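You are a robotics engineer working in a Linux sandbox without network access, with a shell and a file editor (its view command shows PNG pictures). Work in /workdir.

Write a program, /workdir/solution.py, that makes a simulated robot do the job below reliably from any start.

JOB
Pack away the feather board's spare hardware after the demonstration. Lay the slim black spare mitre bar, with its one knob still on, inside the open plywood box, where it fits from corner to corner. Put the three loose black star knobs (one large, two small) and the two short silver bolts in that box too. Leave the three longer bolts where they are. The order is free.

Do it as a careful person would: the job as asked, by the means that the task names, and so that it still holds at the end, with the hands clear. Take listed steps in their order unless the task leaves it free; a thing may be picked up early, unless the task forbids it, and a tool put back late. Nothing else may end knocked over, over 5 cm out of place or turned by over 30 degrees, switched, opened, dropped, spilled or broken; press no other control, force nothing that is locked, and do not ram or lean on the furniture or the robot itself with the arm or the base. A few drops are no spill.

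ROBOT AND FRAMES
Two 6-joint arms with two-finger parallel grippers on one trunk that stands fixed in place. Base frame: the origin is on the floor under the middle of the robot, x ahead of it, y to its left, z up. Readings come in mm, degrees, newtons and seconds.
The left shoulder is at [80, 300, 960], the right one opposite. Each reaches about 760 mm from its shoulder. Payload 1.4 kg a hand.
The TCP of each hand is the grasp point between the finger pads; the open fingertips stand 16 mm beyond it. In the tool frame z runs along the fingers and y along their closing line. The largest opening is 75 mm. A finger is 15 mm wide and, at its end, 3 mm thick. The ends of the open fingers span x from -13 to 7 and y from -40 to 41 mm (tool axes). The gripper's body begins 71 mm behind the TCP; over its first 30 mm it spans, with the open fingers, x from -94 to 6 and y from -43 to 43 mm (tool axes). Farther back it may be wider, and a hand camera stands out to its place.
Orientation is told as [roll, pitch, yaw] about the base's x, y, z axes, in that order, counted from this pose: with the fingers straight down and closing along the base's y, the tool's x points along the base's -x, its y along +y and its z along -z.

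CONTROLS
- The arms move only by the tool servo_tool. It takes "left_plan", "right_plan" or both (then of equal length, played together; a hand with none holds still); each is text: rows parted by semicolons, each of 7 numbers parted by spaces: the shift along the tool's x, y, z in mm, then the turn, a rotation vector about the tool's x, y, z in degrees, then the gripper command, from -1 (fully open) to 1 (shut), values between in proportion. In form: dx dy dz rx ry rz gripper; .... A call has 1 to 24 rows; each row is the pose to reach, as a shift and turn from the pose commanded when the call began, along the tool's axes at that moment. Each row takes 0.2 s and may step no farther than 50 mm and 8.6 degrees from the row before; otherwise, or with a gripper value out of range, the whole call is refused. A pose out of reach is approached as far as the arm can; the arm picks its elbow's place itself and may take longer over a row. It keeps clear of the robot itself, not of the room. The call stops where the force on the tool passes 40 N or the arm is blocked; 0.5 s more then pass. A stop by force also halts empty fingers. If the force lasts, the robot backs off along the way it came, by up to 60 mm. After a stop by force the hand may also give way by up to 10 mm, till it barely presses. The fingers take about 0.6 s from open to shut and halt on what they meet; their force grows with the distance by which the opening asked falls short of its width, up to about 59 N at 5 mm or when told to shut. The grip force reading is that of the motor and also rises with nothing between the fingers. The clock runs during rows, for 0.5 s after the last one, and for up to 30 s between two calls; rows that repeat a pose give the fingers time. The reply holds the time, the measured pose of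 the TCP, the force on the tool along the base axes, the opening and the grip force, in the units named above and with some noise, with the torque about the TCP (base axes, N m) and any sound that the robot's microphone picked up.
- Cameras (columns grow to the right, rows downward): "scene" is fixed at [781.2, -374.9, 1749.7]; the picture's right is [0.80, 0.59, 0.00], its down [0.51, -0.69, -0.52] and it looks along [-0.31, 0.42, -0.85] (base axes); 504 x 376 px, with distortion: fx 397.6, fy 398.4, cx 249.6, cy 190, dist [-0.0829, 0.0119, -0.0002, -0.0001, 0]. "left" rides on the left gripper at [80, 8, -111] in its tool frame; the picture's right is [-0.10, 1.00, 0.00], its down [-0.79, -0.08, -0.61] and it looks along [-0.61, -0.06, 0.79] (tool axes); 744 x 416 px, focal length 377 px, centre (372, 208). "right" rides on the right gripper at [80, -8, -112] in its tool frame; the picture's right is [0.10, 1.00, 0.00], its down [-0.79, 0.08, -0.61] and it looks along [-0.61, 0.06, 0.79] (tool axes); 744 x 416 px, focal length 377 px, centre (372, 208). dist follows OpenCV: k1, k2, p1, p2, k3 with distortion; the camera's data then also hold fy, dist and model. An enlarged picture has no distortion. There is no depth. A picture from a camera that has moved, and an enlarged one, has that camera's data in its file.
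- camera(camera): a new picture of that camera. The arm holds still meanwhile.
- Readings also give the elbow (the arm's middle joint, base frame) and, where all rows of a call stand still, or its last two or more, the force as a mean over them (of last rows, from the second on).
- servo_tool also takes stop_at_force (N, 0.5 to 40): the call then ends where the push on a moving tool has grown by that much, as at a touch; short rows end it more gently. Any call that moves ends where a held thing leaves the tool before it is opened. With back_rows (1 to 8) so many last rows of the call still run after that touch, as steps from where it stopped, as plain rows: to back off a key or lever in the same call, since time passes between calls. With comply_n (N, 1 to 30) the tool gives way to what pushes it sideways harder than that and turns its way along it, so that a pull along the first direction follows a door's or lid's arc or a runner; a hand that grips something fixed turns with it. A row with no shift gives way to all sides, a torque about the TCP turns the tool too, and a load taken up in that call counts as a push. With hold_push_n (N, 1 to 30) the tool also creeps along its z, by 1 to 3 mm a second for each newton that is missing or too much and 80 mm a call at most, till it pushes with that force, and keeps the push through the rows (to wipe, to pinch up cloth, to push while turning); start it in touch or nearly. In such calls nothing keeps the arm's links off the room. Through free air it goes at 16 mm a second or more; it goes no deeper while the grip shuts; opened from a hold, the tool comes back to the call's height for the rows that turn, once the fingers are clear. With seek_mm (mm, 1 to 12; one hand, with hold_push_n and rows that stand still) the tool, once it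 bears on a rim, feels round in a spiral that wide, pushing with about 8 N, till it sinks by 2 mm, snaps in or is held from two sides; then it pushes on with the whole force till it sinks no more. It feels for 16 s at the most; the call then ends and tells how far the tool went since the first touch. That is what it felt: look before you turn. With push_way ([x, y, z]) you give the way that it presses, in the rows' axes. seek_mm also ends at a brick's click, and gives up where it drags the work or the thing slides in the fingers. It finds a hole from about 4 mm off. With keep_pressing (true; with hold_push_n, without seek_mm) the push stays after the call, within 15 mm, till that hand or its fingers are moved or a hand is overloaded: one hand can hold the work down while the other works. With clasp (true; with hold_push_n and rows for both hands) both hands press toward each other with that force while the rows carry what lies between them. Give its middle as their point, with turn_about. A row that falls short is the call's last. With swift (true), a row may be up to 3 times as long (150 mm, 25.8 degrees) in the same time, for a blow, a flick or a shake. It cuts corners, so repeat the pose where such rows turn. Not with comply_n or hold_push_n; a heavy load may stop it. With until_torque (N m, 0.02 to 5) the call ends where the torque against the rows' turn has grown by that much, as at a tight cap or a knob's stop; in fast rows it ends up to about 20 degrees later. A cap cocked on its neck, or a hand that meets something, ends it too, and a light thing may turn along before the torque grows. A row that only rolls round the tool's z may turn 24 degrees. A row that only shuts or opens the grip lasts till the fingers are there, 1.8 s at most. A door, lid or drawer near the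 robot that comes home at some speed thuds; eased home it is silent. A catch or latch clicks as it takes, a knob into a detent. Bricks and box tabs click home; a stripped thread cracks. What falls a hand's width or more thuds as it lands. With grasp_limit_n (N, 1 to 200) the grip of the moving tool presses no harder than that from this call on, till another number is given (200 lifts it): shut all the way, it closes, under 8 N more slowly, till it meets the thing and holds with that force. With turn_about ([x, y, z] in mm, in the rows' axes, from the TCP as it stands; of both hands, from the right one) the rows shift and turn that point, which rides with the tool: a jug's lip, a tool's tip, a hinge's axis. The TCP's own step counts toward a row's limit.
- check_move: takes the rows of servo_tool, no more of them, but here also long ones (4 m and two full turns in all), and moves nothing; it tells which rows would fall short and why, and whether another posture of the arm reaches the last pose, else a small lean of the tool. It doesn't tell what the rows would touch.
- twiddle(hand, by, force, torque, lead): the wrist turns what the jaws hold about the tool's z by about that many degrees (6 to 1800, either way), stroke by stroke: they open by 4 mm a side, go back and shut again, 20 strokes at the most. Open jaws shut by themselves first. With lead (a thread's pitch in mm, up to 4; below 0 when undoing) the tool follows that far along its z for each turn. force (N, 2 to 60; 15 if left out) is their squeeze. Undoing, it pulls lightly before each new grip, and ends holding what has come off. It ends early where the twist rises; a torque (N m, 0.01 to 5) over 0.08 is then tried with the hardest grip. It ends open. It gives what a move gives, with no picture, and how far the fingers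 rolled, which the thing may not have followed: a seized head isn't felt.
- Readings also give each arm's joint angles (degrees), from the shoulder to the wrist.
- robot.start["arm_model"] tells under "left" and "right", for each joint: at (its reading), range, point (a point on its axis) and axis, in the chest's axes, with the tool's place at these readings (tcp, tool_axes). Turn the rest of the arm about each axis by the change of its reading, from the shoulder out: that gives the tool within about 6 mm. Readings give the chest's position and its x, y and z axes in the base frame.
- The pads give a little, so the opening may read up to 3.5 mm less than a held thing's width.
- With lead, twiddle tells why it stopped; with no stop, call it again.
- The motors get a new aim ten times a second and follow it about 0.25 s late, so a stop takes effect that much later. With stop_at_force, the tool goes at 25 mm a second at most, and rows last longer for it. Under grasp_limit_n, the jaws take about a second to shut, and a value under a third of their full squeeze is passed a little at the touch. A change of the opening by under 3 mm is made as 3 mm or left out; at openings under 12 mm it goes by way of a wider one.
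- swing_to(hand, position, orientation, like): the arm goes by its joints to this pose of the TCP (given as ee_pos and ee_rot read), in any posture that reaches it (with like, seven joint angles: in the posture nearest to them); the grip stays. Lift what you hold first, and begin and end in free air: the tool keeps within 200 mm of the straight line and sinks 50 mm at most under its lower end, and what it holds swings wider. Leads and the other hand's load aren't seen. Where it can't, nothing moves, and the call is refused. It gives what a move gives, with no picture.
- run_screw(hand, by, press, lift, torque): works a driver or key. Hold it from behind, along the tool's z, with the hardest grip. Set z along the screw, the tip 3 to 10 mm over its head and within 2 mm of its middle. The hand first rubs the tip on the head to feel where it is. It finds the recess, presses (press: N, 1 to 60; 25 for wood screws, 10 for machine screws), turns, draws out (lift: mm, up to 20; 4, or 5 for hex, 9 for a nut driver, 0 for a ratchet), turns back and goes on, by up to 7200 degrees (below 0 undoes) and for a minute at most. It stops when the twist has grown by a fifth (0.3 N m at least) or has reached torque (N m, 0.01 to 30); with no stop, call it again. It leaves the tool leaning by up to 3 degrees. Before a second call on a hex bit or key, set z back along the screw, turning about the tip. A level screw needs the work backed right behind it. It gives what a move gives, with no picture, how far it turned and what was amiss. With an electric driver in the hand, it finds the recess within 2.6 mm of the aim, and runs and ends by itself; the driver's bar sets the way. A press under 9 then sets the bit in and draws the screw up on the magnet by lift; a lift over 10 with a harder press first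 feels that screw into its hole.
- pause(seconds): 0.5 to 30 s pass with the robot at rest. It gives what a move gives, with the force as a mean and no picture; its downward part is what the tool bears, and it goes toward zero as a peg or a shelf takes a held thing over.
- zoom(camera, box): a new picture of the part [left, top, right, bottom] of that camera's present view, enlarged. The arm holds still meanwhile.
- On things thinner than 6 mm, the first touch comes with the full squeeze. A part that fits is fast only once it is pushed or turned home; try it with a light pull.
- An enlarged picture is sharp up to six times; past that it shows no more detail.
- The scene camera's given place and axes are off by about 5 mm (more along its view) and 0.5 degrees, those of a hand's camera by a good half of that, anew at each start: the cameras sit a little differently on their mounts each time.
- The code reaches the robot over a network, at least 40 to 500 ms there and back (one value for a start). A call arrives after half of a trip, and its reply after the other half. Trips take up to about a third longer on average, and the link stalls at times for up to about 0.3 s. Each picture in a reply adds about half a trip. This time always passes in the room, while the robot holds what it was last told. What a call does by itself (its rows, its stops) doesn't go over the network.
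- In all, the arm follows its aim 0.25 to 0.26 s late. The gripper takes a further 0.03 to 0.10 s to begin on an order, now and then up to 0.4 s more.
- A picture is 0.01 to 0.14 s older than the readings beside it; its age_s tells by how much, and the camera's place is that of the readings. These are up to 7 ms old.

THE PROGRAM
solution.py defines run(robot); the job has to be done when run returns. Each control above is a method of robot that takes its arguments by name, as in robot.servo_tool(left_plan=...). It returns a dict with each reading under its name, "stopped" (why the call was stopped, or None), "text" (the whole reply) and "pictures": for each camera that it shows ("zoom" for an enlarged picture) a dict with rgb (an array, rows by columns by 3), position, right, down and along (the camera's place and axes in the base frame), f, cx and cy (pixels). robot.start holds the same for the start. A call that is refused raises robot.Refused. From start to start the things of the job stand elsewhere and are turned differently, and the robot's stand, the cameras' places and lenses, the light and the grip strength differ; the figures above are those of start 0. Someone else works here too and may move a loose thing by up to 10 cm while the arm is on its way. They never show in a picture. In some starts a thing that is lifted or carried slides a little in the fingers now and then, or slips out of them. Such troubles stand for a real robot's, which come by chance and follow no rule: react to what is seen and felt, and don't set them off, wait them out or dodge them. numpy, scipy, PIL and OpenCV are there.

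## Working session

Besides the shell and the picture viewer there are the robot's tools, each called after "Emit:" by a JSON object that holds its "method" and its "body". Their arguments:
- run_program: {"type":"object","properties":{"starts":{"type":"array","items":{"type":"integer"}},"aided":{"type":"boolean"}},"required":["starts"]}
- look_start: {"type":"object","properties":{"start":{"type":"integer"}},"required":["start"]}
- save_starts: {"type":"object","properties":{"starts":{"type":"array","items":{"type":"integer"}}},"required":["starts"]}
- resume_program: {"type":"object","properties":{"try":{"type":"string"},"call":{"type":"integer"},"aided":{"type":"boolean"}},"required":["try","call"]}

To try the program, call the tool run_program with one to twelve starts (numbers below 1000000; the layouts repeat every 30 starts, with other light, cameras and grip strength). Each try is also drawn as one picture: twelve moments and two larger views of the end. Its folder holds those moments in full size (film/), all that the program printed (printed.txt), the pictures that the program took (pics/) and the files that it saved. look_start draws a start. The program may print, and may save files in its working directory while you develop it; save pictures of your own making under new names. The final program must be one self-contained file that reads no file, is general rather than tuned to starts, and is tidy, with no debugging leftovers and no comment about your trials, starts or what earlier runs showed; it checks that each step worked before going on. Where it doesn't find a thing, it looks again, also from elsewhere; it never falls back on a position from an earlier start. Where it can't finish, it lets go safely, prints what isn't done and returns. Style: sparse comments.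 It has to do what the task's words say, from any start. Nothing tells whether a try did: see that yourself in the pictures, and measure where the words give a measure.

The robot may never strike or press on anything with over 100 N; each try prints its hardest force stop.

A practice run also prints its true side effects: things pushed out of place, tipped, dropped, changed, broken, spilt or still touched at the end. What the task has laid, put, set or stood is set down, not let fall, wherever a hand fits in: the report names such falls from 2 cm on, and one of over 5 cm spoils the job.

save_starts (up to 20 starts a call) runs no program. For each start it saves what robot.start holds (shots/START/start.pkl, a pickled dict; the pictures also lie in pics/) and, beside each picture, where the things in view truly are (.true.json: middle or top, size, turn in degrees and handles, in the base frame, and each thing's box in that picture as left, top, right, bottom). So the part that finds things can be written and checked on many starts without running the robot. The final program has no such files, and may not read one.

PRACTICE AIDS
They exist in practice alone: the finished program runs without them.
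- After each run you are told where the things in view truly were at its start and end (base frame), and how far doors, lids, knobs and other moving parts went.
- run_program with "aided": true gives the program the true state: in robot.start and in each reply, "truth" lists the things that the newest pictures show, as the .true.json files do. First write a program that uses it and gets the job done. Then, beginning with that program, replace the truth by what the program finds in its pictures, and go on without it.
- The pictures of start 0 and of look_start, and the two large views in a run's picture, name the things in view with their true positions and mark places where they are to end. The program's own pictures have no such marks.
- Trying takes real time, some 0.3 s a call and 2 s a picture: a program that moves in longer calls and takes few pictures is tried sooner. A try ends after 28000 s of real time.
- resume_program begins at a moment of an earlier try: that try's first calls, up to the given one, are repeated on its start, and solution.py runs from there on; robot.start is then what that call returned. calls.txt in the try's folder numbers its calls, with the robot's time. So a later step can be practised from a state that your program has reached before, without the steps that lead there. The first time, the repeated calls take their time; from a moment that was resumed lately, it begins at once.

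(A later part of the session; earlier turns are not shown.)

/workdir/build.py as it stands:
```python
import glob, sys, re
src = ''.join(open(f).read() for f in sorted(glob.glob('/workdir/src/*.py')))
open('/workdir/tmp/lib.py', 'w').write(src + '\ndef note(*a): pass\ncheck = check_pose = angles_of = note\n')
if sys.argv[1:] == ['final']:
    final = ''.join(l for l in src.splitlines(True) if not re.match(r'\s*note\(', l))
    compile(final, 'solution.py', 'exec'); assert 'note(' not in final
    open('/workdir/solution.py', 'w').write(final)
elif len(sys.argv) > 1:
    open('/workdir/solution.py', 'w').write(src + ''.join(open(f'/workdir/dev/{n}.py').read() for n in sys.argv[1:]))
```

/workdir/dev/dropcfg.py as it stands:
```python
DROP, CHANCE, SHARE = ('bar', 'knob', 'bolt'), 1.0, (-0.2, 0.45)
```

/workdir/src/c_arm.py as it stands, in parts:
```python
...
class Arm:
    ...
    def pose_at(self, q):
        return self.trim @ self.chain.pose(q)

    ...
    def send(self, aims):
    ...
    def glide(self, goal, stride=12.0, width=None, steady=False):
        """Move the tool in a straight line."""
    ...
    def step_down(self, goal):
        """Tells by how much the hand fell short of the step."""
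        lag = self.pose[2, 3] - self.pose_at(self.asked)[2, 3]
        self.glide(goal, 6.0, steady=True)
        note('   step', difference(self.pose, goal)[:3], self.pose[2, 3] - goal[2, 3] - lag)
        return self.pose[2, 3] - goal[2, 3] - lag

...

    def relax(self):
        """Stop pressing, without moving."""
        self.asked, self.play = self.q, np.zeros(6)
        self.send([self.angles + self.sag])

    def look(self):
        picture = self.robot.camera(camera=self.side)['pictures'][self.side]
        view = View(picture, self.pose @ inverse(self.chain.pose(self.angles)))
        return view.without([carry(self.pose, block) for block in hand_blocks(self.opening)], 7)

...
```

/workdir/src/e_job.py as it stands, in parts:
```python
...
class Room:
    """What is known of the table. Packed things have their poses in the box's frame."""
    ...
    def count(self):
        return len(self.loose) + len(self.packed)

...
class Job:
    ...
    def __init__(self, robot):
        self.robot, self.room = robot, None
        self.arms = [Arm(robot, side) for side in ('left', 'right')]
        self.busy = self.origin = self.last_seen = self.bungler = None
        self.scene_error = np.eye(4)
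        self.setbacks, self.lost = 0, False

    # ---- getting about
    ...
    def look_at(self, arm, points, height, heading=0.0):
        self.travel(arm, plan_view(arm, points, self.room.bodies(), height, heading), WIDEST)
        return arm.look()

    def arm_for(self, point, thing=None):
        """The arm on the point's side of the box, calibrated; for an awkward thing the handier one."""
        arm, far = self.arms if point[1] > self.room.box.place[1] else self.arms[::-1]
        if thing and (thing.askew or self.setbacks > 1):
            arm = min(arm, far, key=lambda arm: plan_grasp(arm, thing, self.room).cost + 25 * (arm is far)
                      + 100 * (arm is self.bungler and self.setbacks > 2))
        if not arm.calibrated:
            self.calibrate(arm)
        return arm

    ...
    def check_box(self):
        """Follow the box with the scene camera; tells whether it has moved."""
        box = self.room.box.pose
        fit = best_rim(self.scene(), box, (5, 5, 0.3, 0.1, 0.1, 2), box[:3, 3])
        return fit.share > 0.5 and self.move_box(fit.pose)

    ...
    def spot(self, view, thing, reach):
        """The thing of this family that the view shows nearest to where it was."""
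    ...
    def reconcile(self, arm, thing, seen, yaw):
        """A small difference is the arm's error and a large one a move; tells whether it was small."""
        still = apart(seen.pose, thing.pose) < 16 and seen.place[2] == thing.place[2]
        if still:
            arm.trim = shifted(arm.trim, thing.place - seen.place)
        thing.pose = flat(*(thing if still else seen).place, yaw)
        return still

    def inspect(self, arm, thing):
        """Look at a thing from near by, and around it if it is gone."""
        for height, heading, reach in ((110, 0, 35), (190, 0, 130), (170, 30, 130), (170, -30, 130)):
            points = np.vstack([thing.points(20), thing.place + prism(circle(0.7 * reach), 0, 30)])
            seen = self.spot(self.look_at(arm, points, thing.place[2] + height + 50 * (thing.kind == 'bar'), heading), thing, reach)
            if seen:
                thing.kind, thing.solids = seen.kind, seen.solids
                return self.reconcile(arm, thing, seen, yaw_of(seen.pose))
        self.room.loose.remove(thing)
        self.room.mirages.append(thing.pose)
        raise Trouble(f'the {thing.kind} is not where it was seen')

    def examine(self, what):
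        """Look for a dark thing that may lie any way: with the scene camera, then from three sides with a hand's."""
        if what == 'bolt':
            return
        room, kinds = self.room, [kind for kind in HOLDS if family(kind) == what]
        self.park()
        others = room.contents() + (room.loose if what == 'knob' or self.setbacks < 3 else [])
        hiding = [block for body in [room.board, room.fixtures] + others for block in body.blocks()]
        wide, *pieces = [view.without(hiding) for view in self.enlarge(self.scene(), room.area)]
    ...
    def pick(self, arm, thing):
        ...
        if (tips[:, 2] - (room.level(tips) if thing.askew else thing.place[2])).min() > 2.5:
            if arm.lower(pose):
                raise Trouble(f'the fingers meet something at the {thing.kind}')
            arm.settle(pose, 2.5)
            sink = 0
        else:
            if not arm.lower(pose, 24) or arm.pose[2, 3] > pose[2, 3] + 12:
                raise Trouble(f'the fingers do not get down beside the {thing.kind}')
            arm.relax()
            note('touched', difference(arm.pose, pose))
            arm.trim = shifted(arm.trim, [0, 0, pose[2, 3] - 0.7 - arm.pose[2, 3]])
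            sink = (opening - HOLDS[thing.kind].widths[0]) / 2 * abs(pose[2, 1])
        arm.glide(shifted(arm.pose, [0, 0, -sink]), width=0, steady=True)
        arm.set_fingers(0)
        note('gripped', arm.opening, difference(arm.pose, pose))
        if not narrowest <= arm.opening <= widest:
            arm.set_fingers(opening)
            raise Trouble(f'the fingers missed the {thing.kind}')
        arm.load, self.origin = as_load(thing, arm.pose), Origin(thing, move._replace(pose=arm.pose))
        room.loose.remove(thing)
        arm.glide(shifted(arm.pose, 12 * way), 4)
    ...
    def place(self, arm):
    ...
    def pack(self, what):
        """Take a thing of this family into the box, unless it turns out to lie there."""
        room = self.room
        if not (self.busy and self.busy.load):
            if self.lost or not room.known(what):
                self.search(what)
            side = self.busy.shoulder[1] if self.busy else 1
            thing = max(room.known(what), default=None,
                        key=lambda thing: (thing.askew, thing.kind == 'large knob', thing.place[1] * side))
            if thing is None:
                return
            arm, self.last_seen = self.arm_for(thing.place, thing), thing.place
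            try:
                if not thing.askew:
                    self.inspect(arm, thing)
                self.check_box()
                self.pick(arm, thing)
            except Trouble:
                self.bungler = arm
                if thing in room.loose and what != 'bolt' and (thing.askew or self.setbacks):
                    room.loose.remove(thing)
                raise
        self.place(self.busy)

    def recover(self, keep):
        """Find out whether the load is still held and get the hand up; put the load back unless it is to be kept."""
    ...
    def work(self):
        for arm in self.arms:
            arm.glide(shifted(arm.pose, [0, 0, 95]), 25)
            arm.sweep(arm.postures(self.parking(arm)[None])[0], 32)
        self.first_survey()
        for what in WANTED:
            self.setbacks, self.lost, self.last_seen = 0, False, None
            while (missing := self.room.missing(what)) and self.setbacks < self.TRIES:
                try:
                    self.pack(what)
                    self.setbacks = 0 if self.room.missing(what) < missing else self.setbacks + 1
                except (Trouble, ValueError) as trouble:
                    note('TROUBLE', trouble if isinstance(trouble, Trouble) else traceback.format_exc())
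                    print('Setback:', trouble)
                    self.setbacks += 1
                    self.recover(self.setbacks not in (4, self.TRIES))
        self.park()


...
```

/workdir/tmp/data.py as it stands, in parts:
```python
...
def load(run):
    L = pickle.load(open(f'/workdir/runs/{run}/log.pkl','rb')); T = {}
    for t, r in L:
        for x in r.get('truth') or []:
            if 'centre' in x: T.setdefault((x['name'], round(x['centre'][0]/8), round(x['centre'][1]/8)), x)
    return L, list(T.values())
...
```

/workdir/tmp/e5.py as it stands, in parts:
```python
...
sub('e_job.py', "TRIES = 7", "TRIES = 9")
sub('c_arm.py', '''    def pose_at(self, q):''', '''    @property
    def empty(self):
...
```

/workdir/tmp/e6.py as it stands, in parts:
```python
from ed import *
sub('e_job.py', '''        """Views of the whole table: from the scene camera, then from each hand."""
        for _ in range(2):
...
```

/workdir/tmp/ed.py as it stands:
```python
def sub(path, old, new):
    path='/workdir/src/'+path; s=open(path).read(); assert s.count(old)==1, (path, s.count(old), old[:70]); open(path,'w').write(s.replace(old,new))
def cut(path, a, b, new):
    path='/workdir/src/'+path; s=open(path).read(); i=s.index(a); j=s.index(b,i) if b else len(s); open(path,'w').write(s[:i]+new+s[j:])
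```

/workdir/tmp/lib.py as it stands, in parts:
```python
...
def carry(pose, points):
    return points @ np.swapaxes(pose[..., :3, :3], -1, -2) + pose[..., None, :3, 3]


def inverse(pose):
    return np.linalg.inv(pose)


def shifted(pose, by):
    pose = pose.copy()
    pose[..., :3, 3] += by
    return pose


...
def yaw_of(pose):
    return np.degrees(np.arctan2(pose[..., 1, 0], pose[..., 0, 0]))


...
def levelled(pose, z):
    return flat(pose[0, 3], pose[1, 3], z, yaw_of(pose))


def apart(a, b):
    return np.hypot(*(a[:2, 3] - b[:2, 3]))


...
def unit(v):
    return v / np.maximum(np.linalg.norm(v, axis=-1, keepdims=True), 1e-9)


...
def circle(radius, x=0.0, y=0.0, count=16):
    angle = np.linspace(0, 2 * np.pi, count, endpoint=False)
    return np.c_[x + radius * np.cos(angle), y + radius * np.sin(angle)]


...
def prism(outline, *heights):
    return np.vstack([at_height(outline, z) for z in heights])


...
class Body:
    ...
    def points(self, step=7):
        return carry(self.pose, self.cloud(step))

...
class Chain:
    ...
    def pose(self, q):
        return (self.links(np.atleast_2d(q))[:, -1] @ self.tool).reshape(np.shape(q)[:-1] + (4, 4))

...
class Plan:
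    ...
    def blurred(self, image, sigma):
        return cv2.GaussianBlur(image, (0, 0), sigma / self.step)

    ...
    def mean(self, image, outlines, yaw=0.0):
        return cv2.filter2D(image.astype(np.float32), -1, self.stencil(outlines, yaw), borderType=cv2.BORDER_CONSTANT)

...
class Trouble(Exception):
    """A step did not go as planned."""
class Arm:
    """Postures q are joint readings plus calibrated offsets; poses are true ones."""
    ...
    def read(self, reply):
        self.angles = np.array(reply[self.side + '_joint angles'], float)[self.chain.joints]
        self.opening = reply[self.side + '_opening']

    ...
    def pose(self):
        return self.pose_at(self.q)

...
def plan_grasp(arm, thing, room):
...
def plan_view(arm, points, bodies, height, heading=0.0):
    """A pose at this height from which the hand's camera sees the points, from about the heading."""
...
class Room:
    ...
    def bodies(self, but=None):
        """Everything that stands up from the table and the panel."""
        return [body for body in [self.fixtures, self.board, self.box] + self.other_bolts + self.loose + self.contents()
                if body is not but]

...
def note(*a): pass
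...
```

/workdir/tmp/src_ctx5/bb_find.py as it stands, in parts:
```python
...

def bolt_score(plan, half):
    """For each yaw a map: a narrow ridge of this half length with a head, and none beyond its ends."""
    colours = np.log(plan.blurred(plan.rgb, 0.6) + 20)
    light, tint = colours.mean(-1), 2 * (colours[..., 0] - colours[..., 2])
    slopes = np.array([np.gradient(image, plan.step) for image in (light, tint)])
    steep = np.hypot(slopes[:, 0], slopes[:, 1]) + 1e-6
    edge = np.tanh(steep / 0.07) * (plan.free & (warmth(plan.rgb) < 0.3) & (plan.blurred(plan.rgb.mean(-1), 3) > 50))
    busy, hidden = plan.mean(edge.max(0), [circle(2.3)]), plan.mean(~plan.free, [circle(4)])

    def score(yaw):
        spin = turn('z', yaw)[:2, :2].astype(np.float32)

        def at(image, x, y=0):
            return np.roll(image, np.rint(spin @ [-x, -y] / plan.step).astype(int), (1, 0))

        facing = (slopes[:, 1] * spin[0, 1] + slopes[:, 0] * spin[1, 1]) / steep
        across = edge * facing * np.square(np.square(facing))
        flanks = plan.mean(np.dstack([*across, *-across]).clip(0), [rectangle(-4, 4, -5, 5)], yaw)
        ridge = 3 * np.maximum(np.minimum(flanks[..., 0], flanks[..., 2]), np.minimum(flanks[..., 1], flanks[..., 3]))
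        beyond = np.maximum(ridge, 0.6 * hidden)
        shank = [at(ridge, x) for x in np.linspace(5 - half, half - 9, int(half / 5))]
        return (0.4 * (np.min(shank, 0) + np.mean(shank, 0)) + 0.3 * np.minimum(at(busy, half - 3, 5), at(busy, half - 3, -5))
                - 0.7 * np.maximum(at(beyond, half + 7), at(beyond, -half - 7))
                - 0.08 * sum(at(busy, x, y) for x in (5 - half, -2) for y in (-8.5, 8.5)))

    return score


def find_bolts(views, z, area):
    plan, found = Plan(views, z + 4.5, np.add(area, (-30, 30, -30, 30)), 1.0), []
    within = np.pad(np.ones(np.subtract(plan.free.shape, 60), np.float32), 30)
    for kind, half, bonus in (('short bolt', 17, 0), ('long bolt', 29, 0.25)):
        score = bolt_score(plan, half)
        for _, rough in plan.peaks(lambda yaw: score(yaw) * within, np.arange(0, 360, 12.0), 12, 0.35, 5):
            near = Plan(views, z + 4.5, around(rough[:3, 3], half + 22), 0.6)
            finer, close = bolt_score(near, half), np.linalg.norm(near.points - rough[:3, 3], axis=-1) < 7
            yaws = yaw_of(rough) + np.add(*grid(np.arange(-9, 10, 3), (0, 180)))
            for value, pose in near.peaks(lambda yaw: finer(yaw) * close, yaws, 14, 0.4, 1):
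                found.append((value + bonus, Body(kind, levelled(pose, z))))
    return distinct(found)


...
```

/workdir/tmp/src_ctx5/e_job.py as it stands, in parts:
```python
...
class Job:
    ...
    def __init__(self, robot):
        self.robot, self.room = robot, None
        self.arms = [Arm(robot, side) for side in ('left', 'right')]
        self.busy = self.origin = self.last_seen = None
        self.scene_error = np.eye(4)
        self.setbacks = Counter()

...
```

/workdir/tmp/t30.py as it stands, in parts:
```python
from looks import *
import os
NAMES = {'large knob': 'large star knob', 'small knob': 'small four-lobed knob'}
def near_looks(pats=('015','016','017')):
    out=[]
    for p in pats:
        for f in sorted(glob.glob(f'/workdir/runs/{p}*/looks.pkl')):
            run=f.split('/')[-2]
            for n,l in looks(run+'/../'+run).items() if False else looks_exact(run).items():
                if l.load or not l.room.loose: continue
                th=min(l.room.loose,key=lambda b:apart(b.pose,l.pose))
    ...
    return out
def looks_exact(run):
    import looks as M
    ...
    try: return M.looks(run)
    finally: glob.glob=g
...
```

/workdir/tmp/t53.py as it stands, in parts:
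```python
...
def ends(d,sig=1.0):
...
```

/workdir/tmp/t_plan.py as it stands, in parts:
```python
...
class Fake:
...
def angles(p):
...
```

View /workdir/tmp/a.png

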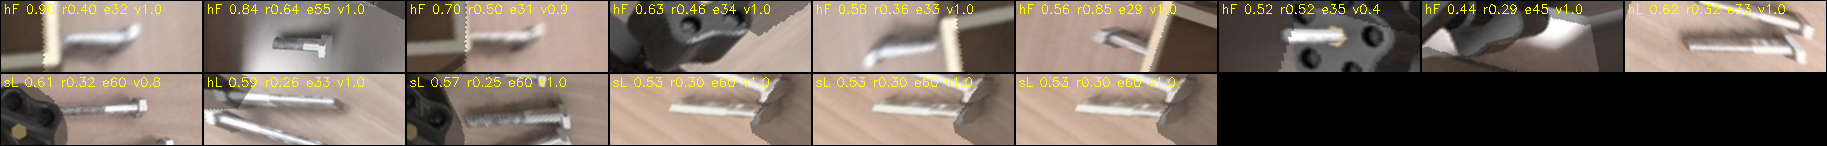

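```bash
cd /workdir/tmp && cat > e7.py <<'EOF'
from ed import *
sub('bb_find.py', '''def bolt_score(plan, half):
    """For each yaw a map: a narrow ridge of this half length with a head, and none beyond its ends."""
    colours = np.log(plan.blurred(plan.rgb, 0.6) + 20)
    light, tint = colours.mean(-1), 2 * (colours[..., 0] - colours[..., 2])
    slopes = np.array([np.gradient(image, plan.step) for image in (light, tint)])
''', '''def colour_slopes(plan, sigma):
    """Gradients of lightness and of tint."""
    colours = np.log(plan.blurred(plan.rgb, sigma) + 20)
    return np.array([np.gradient(image, plan.step) for image in (colours.mean(-1), 2 * (colours[..., 0] - colours[..., 2]))])


def has_ends(plan, pose, half):
    """Whether both ends of a ridge show more than lines that run on."""
    slopes, (x, y, _) = colour_slopes(plan, 1.0), np.moveaxis(carry(inverse(pose), plan.points), -1, 0)
    windows = [np.exp(-((x - end) / 8) ** 4 - (y / 7) ** 4) for end in (-half, half)]
    weak, strong = np.linalg.eigvalsh(np.einsum('caij,cbij,wij->wab', slopes, slopes, windows)).T
    return (weak > 0.085 * strong).all()


def bolt_score(plan, half):
    """For each yaw a map: a narrow ridge of this half length with a head, and none beyond its ends."""
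    slopes = colour_slopes(plan, 0.6)
''')
sub('bb_find.py', '''                found.append((value + bonus, Body(kind, levelled(pose, z))))
''', '''                steep = unit(views[0].pose[:3, 3] - pose[:3, 3])[2] > 0.42
                if steep and (kind == 'long bolt' or has_ends(near, pose, half)):
                    found.append((value + bonus, Body(kind, levelled(pose, z))))
''')
EOF
python3 e7.py && cd .. && python3 build.py && cd tmp && cat > t54.py <<'EOF'
from t30 import *
from t_plan import Fake, angles
run='028_start63'; K=looks_exact(run); log=pickle.load(open(f'/workdir/runs/{run}/log.pkl','rb'))
l=K[269]; r=l.room; arm=Arm(Fake(log[0][2]),'left'); print(angles(l.pose),l.pose[:3,3],[(b.kind,b.place) for b in r.loose+r.other_bolts]); t=r.loose[0]
pts=np.vstack([t.points(20), t.place + prism(circle(0.7 * 35), 0, 30)])
for k in range(6):
    p=plan_view(arm,pts,r.bodies(),1000,0); g=plan_grasp(arm,t,r); c=(p@arm.eye.pose)[:3,3]
    print(angles(p).round(),p[:3,3].round(),'elev',np.degrees(np.arcsin(unit(c-t.place)[2])).round(),'|',angles(g.pose).round(),round(g.cost,1))
print(arm.limits.T)
EOF
python3 t54.py; grep -h 'cal left' ../runs/028_start63/notes.txt; sed -n '266,271p' ../runs/028_start63/calls.txt | cut -c1-150
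```

```text
[47.85 39.69 -0.19] [ 414.59   94.11 1000.66] [('short bolt', array([464., 150., 890.])), ('long bolt', array([649. , 256.2, 890. ])), ('long bolt', array([653.4, 277.4, 890. ])), ('long bolt', array([631.2, 230.8, 890. ])), ('short bolt', array([ 445.4, -175.8,  870. ]))]
[-20.  20.   0.] [ 454.  164. 1000.] elev 55.0 | [-69.  12.   2.] 3.0
[-21.  20.   0.] [ 459.  184. 1000.] elev 54.0 | [-79.  12.   1.] 4.2
[-21.  19.   0.] [ 437.  147. 1000.] elev 54.0 | [-69.  12.   4.] 4.0
[-21.  20.   0.] [ 445.  168. 1000.] elev 54.0 | [-78.  12.   3.] 3.2
[-20.  26.   0.] [ 439.  162. 1000.] elev 50.0 | [-69.  12.   3.] 3.2
[-22.  19.   0.] [ 435.  154. 1000.] elev 54.0 | [-79.  12.   2.] 3.4
[[-145.5  -85.5    4.5  -85.5    4.5 -115.5]
 [ 170.5  115.5  172.5   85.5  175.5  115.5]]
[14] cal left [ 351.1   91.4 1096.1] 1.0 276 [-12.2  -8.9   8.1  -3.2  -2.    0.2]
[17] cal left [ 372.8   17.6 1026.8] 1.0 253 [-1.5  1.4 -4.2  0.2  0.4 -0. ]
[20] cal left [ 447.4  137.8 1063.1] 1.0 285 [-0.7  3.3 -0.3 -0.2 -0.6  0. ]
266 506.8 s servo_tool
267 512.0 s servo_tool
268 514.9 s servo_tool
269 515.4 s camera
270 516.9 s camera
271 521.6 s servo_tool
```

```bash
cd /workdir/tmp && cat > e8.py <<'EOF'
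from ed import *
cut('e_job.py', "    def inspect(", "    def examine(", '''    def inspect(self, arm, thing):
        """Look at a thing from near by, and around it if it is gone. Two looks must agree on a bolt."""
        first = thing.pose
        for heading in (0, 30, -30, 10):
            for height, reach in ((110, 35), (180, 130)):
                points = np.vstack([thing.points(20), thing.place + prism(circle(0.7 * reach), 0, 30)])
                view = self.look_at(arm, points, thing.place[2] + height + 50 * (thing.kind == 'bar'), heading)
                if seen := self.spot(view, thing, reach):
                    thing.kind, thing.solids = seen.kind, seen.solids
                    if self.reconcile(arm, thing, seen, yaw_of(seen.pose)) or thing.kind != 'short bolt':
                        return
                    break
        self.room.loose.remove(thing)
        self.room.mirages.append(first)
        raise Trouble(f'the {thing.kind} is not where it was seen')

''')
sub('e_job.py', '''        if thing and (thing.askew or self.setbacks > 1):
            arm = min(arm, far, key=lambda arm: plan_grasp(arm, thing, self.room).cost + 25 * (arm is far)
                      + 100 * (arm is self.bungler and self.setbacks > 2))
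''', '''        if thing and (thing.askew or self.failures(thing)):
            arm = min(arm, far, key=lambda arm: plan_grasp(arm, thing, self.room).cost + 40 * (arm is far)
                      + 25 * self.failures(thing).count(arm))
''')
sub('e_job.py', '''    def arm_for(self, point, thing=None):''', '''    def failures(self, thing):
        """The arms that have failed to pick something up where the thing lies."""
        return [arm for arm, pose in self.failed if apart(pose, thing.pose) < 30]

    def arm_for(self, point, thing=None):''')
sub('e_job.py', "self.last_seen = self.bungler = None", "self.last_seen = None")
sub('e_job.py', "        self.setbacks, self.lost = 0, False\n", "        self.setbacks, self.lost, self.failed = 0, False, []\n")
sub('e_job.py', "self.setbacks, self.lost, self.last_seen = 0, False, None", "self.setbacks, self.lost, self.failed, self.last_seen = 0, False, [], None")
sub('e_job.py', "(thing.askew, thing.kind == 'large knob', thing.place[1] * side)", "(len(self.failures(thing)) < 2, thing.kind == 'large knob', thing.place[1] * side)")
cut('e_job.py', "            try:\n                if not thing.askew:", "        self.place(self.busy)", '''            if not thing.askew:
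                self.inspect(arm, thing)
            self.check_box()
            try:
                self.pick(arm, thing)
            except Trouble:
                self.failed.append((arm, thing.pose))
                if thing in room.loose and what != 'bolt' and (thing.askew or len(self.failures(thing)) > 1):
                    room.loose.remove(thing)
                    self.lost = True
                raise
''')
EOF
python3 e8.py && cd .. && python3 build.py rec main && sed -n '/placing bar/,/down/p' runs/028_start63/notes.txt | grep -v step | cut -c1-200 | head -20
```

```text
[39] placing bar cost 12 [-54.  32.   3.] [  0.1  -4.  -55.8] [24.8]
[41] held 0.55 36 [ 1.5  1.1  1.3  0.1  1.7 -0.1] 17.4
[41] rim 1.0 129 [-2.6  3.7 -5.7  0.1  0.1  0.1]
[45] held 0.5 31 [1.2 0.7 1.9 0.1 1.5 0. ] 17.4
[45] rim 1.0 139 [-1.9  1.4 -1.8  0.1  0.   0. ]
[45] TROUBLE the left arm cannot reach
[48] placing bar cost 21 [-54.  31.   8.] [  0.3  -6.1 -50.3] [24.2]
[50] held 0.56 41 [-5.7 -2.1  1.9 -0.1  1.5  0. ] 17.4
[50] rim 0.96 95 [-2.8 -1.2 -6.3  0.8 -0.   0.1]
[53] held 0.65 46 [-1.3  0.5  3.1  0.   2.5  0.1] 17.4
[53] rim 0.91 127 [ 0.4  0.8 -0.  -0.5 -0.2  0. ]
[63] down [ 5.2 -7.4 -0.2 -1.8 -2.5 -0.4]
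```

```bash
cd /workdir/tmp && cat > t55.py <<'EOF'
from t30 import *
from t_plan import Fake, angles
run='028_start63'; K=looks_exact(run); log=pickle.load(open(f'/workdir/runs/{run}/log.pkl','rb'))
for n in range(38,54):
    r=log[n][2]
    if 'left_ee_pos' in r: print(n,r['left_joint angles'],r['left_ee_pos'],log[n][1]['left_plan'].count(';')+1)
    elif n in K: print(n,'pose',K[n].pose[:3,3],angles(K[n].pose),'load',K[n].load.pose[:3,3],K[n].load.pose[:3,:3].ravel())
EOF
python3 t55.py
```

```text
38 [7.7, 40.3, 0.0, 53.0, 64.6, 77.5, -25.4] [545.6, 216.6, 969.7] 7
39 pose [538.34 211.14 978.38] [-35.59  28.74  -0.89] load [-7.67 -0.   25.  ] [ 0.87  0.   -0.5   0.   -1.   -0.   -0.5   0.   -0.87]
40 [33.3, 49.7, 0.0, 37.5, 66.1, 82.9, -19.9] [503.3, 1.9, 968.5] 13
41 pose [493.56  -7.   979.13] [-53.86  31.04   2.62] load [-6.92  1.12 25.11] [ 0.86 -0.   -0.51  0.   -1.    0.   -0.51 -0.   -0.86]
42 [33.6, 55.0, 0.0, 30.5, 69.1, 83.8, -19.7] [509.7, -2.2, 955.0] 2
43 [33.6, 55.5, 0.0, 29.8, 68.6, 83.8, -20.0] [513.0, -4.2, 955.0] 1
44 [33.5, 54.5, 0.0, 31.3, 68.6, 83.7, -19.9] [509.6, -2.0, 955.3] 1
45 pose [497.54  -7.06 960.39] [-53.67  29.59   2.86] load [-6.3   0.02 23.25] [ 0.88  0.   -0.48  0.   -1.    0.   -0.48 -0.   -0.88]
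46 [33.5, 54.5, 0.0, 31.3, 68.6, 83.7, -19.9] [509.8, -1.9, 955.6] 3
47 [33.2, 49.4, 0.0, 37.5, 65.6, 83.0, -19.9] [506.0, 1.9, 972.4] 2
49 [34.5, 50.3, 0.0, 35.4, 65.6, 88.1, -21.0] [513.0, 1.2, 976.1] 1
50 pose [502.74  -7.78 986.36] [-53.28  31.33   8.05] load [-6.2  -0.7  20.98] [ 0.89 -0.   -0.46  0.   -1.    0.   -0.46 -0.   -0.89]
51 [34.3, 49.1, 0.0, 40.5, 62.5, 87.5, -21.2] [511.1, 2.4, 961.9] 2
52 [34.4, 48.7, 0.0, 42.2, 61.7, 87.6, -21.2] [509.2, 2.7, 957.7] 1
53 pose [496.78  -6.99 961.54] [-53.74  29.56   7.84] load [-12.11   1.41  21.94] [ 0.9   0.   -0.44  0.   -1.    0.   -0.44 -0.   -0.9 ]
```

```bash
cd /workdir && echo "DROP, CHANCE, SHARE = ('bar',), 1.0, (0.1, 0.8)" > dev/dropcfg.py && python3 build.py rec main drop dropcfg
```

```text
(no output)
```

Emit:
{"method": "run_program", "body": {"starts": [63], "aided": true}}

```text
start 63: the program ran to its end; ended at 617 s after 320 calls; force stops 0; side effects: none; picture: runs/029_start63/film.png
truly, at the start (base frame, mm): spare mitre bar middle [589.0, 177.0, 918.0], turned 144.0 degrees; plywood box top [510.0, -20.0, 875.0], turned 90.0 degrees; large star knob middle [577.0, 260.0, 905.0], turned 110.0 degrees; plywood box middle [510.0, -20.0, 901.0], turned 90.0 degrees; small four-lobed knob middle [480.0, -346.0, 883.0], turned -64.0 degrees; small four-lobed knob middle [557.0, 359.0, 903.0], turned 119.0 degrees; short hex bolt middle [462.0, 153.0, 894.0], turned 179.0 degrees; short hex bolt middle [452.0, -168.0, 874.0], turned -180.0 degrees; threaded star knob middle [518.0, 228.0, 918.0], turned 144.0 degrees; walnut panel middle [627.0, 258.0, 880.0], turned 88.0 degrees; tall board far knob middle [570.0, -177.0, 1013.0], turned to 0.0 degrees (shut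 0.0, open 270.0); hex bolt middle [635.0, 233.0, 894.0], turned -94.0 degrees; hex bolt middle [652.0, 260.0, 894.0], turned -102.0 degrees; hex bolt middle [658.0, 280.0, 894.0], turned -116.0 degrees; tall board comb middle [696.0, -212.0, 939.0], slid to 0.0 (shut 0.0, open 9.0); tall board side knob middle [675.0, -154.0, 930.0], turned to 0.0 degrees (shut 0.0, open 270.0)
truly, at the end (base frame, mm): spare mitre bar middle [521.0, -23.0, 903.0], turned 127.0 degrees; plywood box top [511.0, -21.0, 875.0], turned 90.0 degrees; large star knob middle [551.0, 15.0, 890.0], turned 120.0 degrees; plywood box middle [511.0, -21.0, 901.0], turned 90.0 degrees; small four-lobed knob middle [463.0, -18.0, 888.0], turned -45.0 degrees; small four-lobed knob middle [489.0, -72.0, 890.0], turned 54.0 degrees; short hex bolt middle [502.0, -37.0, 884.0], turned 76.0 degrees; short hex bolt middle [530.0, -89.0, 880.0], turned 83.0 degrees; tall board far knob middle [570.0, -177.0, 1013.0], turned to 0.0 degrees (shut 0.0, open 270.0); plywood board middle [594.0, 603.0, 879.0], turned 90.0 degrees; walnut panel middle [627.0, 258.0, 880.0], turned 88.0 degrees
truly, parts that move: tall board far knob turns from 0 (shut) to 270 (open) degrees: 0 at the start, 0 to 0 on the way, 0 at the end; tall board comb slides from 0 (shut) to 9 (open) mm: 0 at the start, 0 to 0 on the way, 0 at the end; tall board side knob turns from 0 (shut) to 270 (open) degrees: 0 at the start, 0 to 0 on the way, 0 at the end; hold-down arm turns from 0 (shut) to 60 (open) degrees: -0 at the start, -0 to -0 on the way, -0 at the end; tall board near knob turns from 0 (shut) to 270 (open) degrees: 0 at the start, 0 to 0 on the way, 0 at the end; fence lock lever turns from 0 (shut) to 70 (open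) degrees: -0 at the start, -0 to -0 on the way, -0 at the end; small board magnet knob turns from 0 (shut) to 180 (open) degrees: -0 at the start, -0 to -0 on the way, -0 at the end; rip fence slides from -90 (shut) to 360 (open) mm: 0 at the start, 0 to 0 on the way, 0 at the end
Setback: emulated slip
Setback: the fingers missed the short bolt
The bar, three knobs and two short bolts are in the box.
```

```bash
cd /workdir && cat > tmp/r.sh <<'EOF'
#!/bin/bash
# r.sh RUN : from a drop to the next confirm
for f in /workdir/runs/$1*/notes.txt; do echo "== $(basename $(dirname $f))"; awk '/\] DROP/{p=1} p{print} /\] (confirm|END)/{p=0}' $f | grep -vE '\]    (step|notice)|\] (cal|rim|DROP) |emulated' | sed -E 's/true yaw//; s/\. / /g; s/\.\]/]/g' | tr -s ' ' | cut -c1-${2:-125}; done
EOF
chmod +x tmp/r.sh; tmp/r.sh 029; grep -B14 -A12 'missed' runs/029_start63/notes.txt | grep -v step | tr -s ' ' | cut -c1-150
```

```text
== 029_start63
[42] FELL [([560.0, 160.0, 918.0], 0, [890.0, 946.0])]
[58] examined 0.37 bar [553 156 916] tilt 6/0 err [-7 -4 -2] knob [-7 -3 -2] in box False
[60] bar fit 0.9 183
[61] grasp bar [555 158 890] yaw 141 err [-5.2 -1.7] 141 tilt 0 z [890.0, 946.0] cost 2 [-39 29 -1] 44.1 [29.9]
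[65] bar fit 0.79 136
[65] aim [-1.2 -0.3 0 ] -0.23 [554 158 890] yaw 140 err [-6.4 -2 ] 141 tilt 0 z [890.0, 946.0]
[72] touched [ 3.1 0.3 2.6 -0.4 -1.2 0.1]
[74] gripped 17.6 [ 4 0.5 -0.5 -0.3 -1.4 0.2]
[77] held 0.68 53 [-2.3 -1 -0.3 -0.1 -0.3 -0 ] 17.6
[77] placing bar cost 10 [-54 31 4] [ -0.3 -4.2 -56.4] [26.3]
[79] held 0.72 58 [-0.8 -0.8 3.9 -0.4 2.8 0.1] 17.4
[83] held 0.42 28 [ 3.5 1.9 1.1 -0.2 2.9 0 ] 17.4
[83] held refit 0.21 [-3 1.9 -0.3 -1.3 2.8 -0.1] [507 -26 968] tilt 6/4 err [-3 -7 8] knob [-2 -6 -0]
[83] held again 0.38 26 [505 -19 967] tilt 6/4 err [-5 0 7] knob [-6 -0 2]
[95] down [ 2.7 -3.1 -0.7 -1.3 -1.8 -0 ]
[98] placed [514 -25 875] yaw 126 err [-6.4 -3.3] 126 tilt 0 z [875.0, 931.0]
[99] confirm 0.34 [518 -25 903] tilt 1/0 err [-2 -3 0] knob [-3 -2 0] True
[233] notice 1.07 long bolt [654.2 276.8 890. ]
[233] notice 1.06 long bolt [631.2 230.8 890. ]
[233] notice 0.81 short bolt [464. 150. 890.]
[233] notice 0.53 short bolt [ 445.4 -175.8 870. ]
[235] found [(0.67, 'short bolt', array([455., 149., 890.]))]
[236] grasp short bolt [464. 150. 890.] yaw 102 err [ 2. -3.] true yaw 179 tilt 95 z [884.0, 904.0] cost 5 [-63. 14. 1.] 33.22 [23.3]
[240] found [(0.76, 'short bolt', array([470., 146., 890.]))]
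[240] aim [ 6. -3.8 0. ] -6.0 [470. 146. 890.] yaw 96 err [ 8. -6.8] true yaw 179 tilt 95 z [884.0, 904.0]
[246] touched [ 0.3 -0.1 6.1 0.1 0.2 0. ]
[248] gripped 0.0 [ 4.6 -0.5 5.5 -0.2 -0.9 0. ]
[249] TROUBLE the fingers missed the short bolt
[253] found [(0.65, 'short bolt', array([461., 155., 890.]))]
[254] grasp short bolt [464. 150. 890.] yaw 102 err [-6. -4.] true yaw 176 tilt 95 z [885.0, 904.0] cost 4 [-63. 15. 2.] 35.74 [23.8]
[257] found [(0.77, 'short bolt', array([469., 140., 890.]))]
[257] aim [ 5.4 -10. 0. ] -12.0 [469. 140. 890.] yaw 90 err [ -0.6 -14. ] true yaw 176 tilt 95 z [885.0, 904.0]
[264] touched [ 0.9 -0.1 2.4 -0. -0.9 0.3]
[266] gripped 4.6 [ 0.9 -0.2 0.1 -0.2 -1.2 0.6]
[269] placing short bolt cost 18 [ 6. 37. -11.] [-11.1 -1.6 -42.8] [26.9]
[271] rim 1.0 167 [-1.4 3. -4.8 0.1 0.2 -0.1]
```

```bash
cd /workdir/tmp && grep -E '^\[(24[0-9]|25[89]|26[0-6])\]' ../runs/029_start63/notes.txt | grep step | tr -s ' ' | tr '\n' ';'; echo; python3 - <<'EOF'
from data import *
log=pickle.load(open('/workdir/runs/029_start63/log.pkl','rb'))
for n in list(range(237,250))+list(range(258,267)):
    r=log[n][2]
    if 'left_ee_pos' in r and 'left_plan' in log[n][1]: print(n,r['left_ee_pos'],r['left_contact_force'],r['left_opening'],'|',log[n][1]['left_plan'].split(';')[-1][:24])
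import re
T=[];G=[]
for f in sorted(glob.glob('/workdir/runs/0[12]*/notes.txt')):
    if f.split('/')[-2][:3] not in('018','020','026','028','029'): continue
    s=open(f).read()
    for a,b,c in re.findall(r'touched \[([^\]]*)\]\n\[\d+\] gripped ([\d.]+) \[([^\]]*)\]',s): T.append((float(a.split()[2]),float(b),*map(float,c.split()[:3])))
T=np.array(T); B=T[T[:,1]<10]; print(len(B)); print(np.sort(B[:,4]).tolist()); print(B[B[:,4]>1.5])
EOF
```

```text
[242] step [1.2 0.4 4.3] 3.35;[243] step [1.2 0.1 3.4] -0.91;[244] step [ 0.8 -0.6 6.5] 3.12;[245] step [ 1.3 -0.5 10.5] 4.04;[260] step [ 0.5 -1.2 1.3] 2.17;[261] step [ 1.1 -0.6 2.6] 1.32;[262] step [ 0.7 -0.5 6.1] 3.52;[263] step [ 0.8 -0.6 10.8] 4.67;
237 [453.5, 170.5, 975.9] [-6.2, 3.0, -3.2] 33.0 |  -1.030 -4.261 18.865 11
238 [454.9, 162.9, 932.6] [4.9, -0.9, 2.5] 33.0 |  1.359 -2.487 45.269 0.6
239 [457.3, 163.8, 933.6] [-7.6, 1.8, -2.3] 33.0 | -1.811 3.881 -3.896 -0.3
241 [464.8, 159.0, 934.3] [-5.7, 2.6, -0.8] 33.0 | -7.097 2.806 2.357 -0.16
242 [466.7, 155.7, 922.2] [-0.6, -0.2, 1.8] 33.0 |  0.772 -1.074 18.142 0.2
243 [468.6, 152.2, 906.1] [3.2, -0.8, 2.0] 33.0 |  -0.585 0.584 15.450 -0.
244 [468.5, 152.1, 905.5] [2.1, 0.6, 5.0] 33.0 | 0.747 -0.026 3.937 -0.00
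245 [468.5, 152.1, 905.4] [4.9, 0.5, 6.4] 33.0 | 0.748 -0.026 3.938 0.000
246 [467.7, 152.7, 908.6] [3.4, -0.3, 0.1] 33.0 | -3.919 3.158 -16.288 -0.
247 [472.1, 151.5, 915.1] [-1.9, 1.6, 0.5] 0.0 | 0.546 -0.661 -1.013 0.51
248 [472.1, 151.5, 915.1] [-2.8, 0.9, -0.1] 0.0 |  -0.000 0.000 0.000 -0.0
249 [471.4, 151.7, 914.8] [-1.9, 1.2, 0.4] 33.0 |  -0.000 0.000 0.000 -0.0
258 [467.4, 157.8, 931.1] [-10.2, 5.3, -3.0] 36.1 |  -11.681 1.282 3.764 -0.
259 [467.9, 158.4, 932.0] [-4.4, 1.5, -2.4] 36.1 | -0.401 2.018 -5.783 -0.6
260 [471.4, 153.8, 919.4] [-0.4, 0.9, 1.7] 36.1 |  0.548 -1.502 21.696 0.5
261 [473.8, 151.2, 905.4] [0.1, 1.3, 1.9] 36.1 |  -0.754 0.199 15.525 -0.
262 [473.7, 151.3, 905.3] [4.6, -0.4, 5.9] 36.1 | 0.828 -0.079 3.915 -0.00
263 [473.6, 151.2, 905.2] [4.9, -1.0, 8.1] 36.1 | 0.829 -0.079 3.915 -0.00
264 [473.9, 151.7, 905.6] [-0.3, 0.4, 0.0] 36.1 | -4.733 2.335 -16.265 -1.
265 [473.6, 151.5, 905.8] [4.0, -1.6, 2.5] 4.6 | 2.091 0.362 2.037 -0.274
266 [473.7, 151.4, 905.8] [4.8, -1.5, 2.9] 4.6 |  0.000 -0.000 0.000 0.00
60
[-4.8, -4.3, -4.1, -3.9, -3.8, -1.6, -1.6, -1.3, -1.1, -1.1, -1.0, -0.8, -0.7, -0.7, -0.6, -0.6, -0.6, -0.5, -0.5, -0.4, -0.4, -0.4, -0.3, -0.3, -0.3, -0.3, -0.3, -0.3, -0.3, -0.3, -0.3, -0.2, -0.2, -0.2, -0.2, -0.2, -0.2, 0.1, 0.1, 0.1, 0.1, 0.3, 0.4, 0.4, 0.5, 0.5, 0.5, 0.6, 0.6, 0.7, 0.7, 0.9, 0.9, 1.0, 1.5, 1.8, 1.8, 2.4, 2.4, 5.5]
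[[ 2.2  4.6  1.6  0.8  1.8]
 [-4.   4.6  1.9  1.   2.4]
 [-2.2  4.8  1.9 -1.6  1.8]
 [ 2.5  4.8  2.2  0.   2.4]
 [ 6.1  0.   4.6 -0.5  5.5]]
```

```bash
cd /workdir/tmp && cat > e9.py <<'EOF'
from ed import *
cut('c_arm.py', "    def relax(self):", "    def look(", '''    def relax(self, share=0.0):
        """Stop pressing, without moving; a share of the lead against friction may stay."""
        self.asked, self.play = self.q, share * self.play
        self.send([self.angles + self.sag + self.friction * self.play])

    def rest(self):
        """Ease off after a touch, but stay on the surface."""
        height = self.pose[2, 3]
        self.relax(0.6)
        for _ in range(2):
            if self.pose[2, 3] > height + 1:
                self.step_down(shifted(self.pose_at(self.asked), [0, 0, -3]))

''')
sub('e_job.py', '''            arm.relax()
            note('touched',''', '''            arm.rest()
            note('touched',''')
sub('e_job.py', "arm.glide(shifted(arm.pose, [0, 0, -sink]), width=0, steady=True)", "arm.glide(shifted(arm.pose_at(arm.asked), [0, 0, -sink]), width=0, steady=True)")
EOF
python3 e9.py && cd .. && echo "DROP, CHANCE, SHARE = ('bar',), 1.0, (0.3, 0.9)" > dev/dropcfg.py && cat > dev/short.py <<'EOF'


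# end the try once the first families are packed
WANTED = {what: count * (what in DROP) for what, count in WANTED.items()}
_notice = Room.notice
def notice(room, what, views):
    keep = WANTED[what]; WANTED[what] = dict(bar=1, knob=3, bolt=2)[what]; _notice(room, what, views); WANTED[what] = keep
Room.notice = notice
EOF
python3 build.py rec main drop dropcfg short
```

```text
(no output)
```

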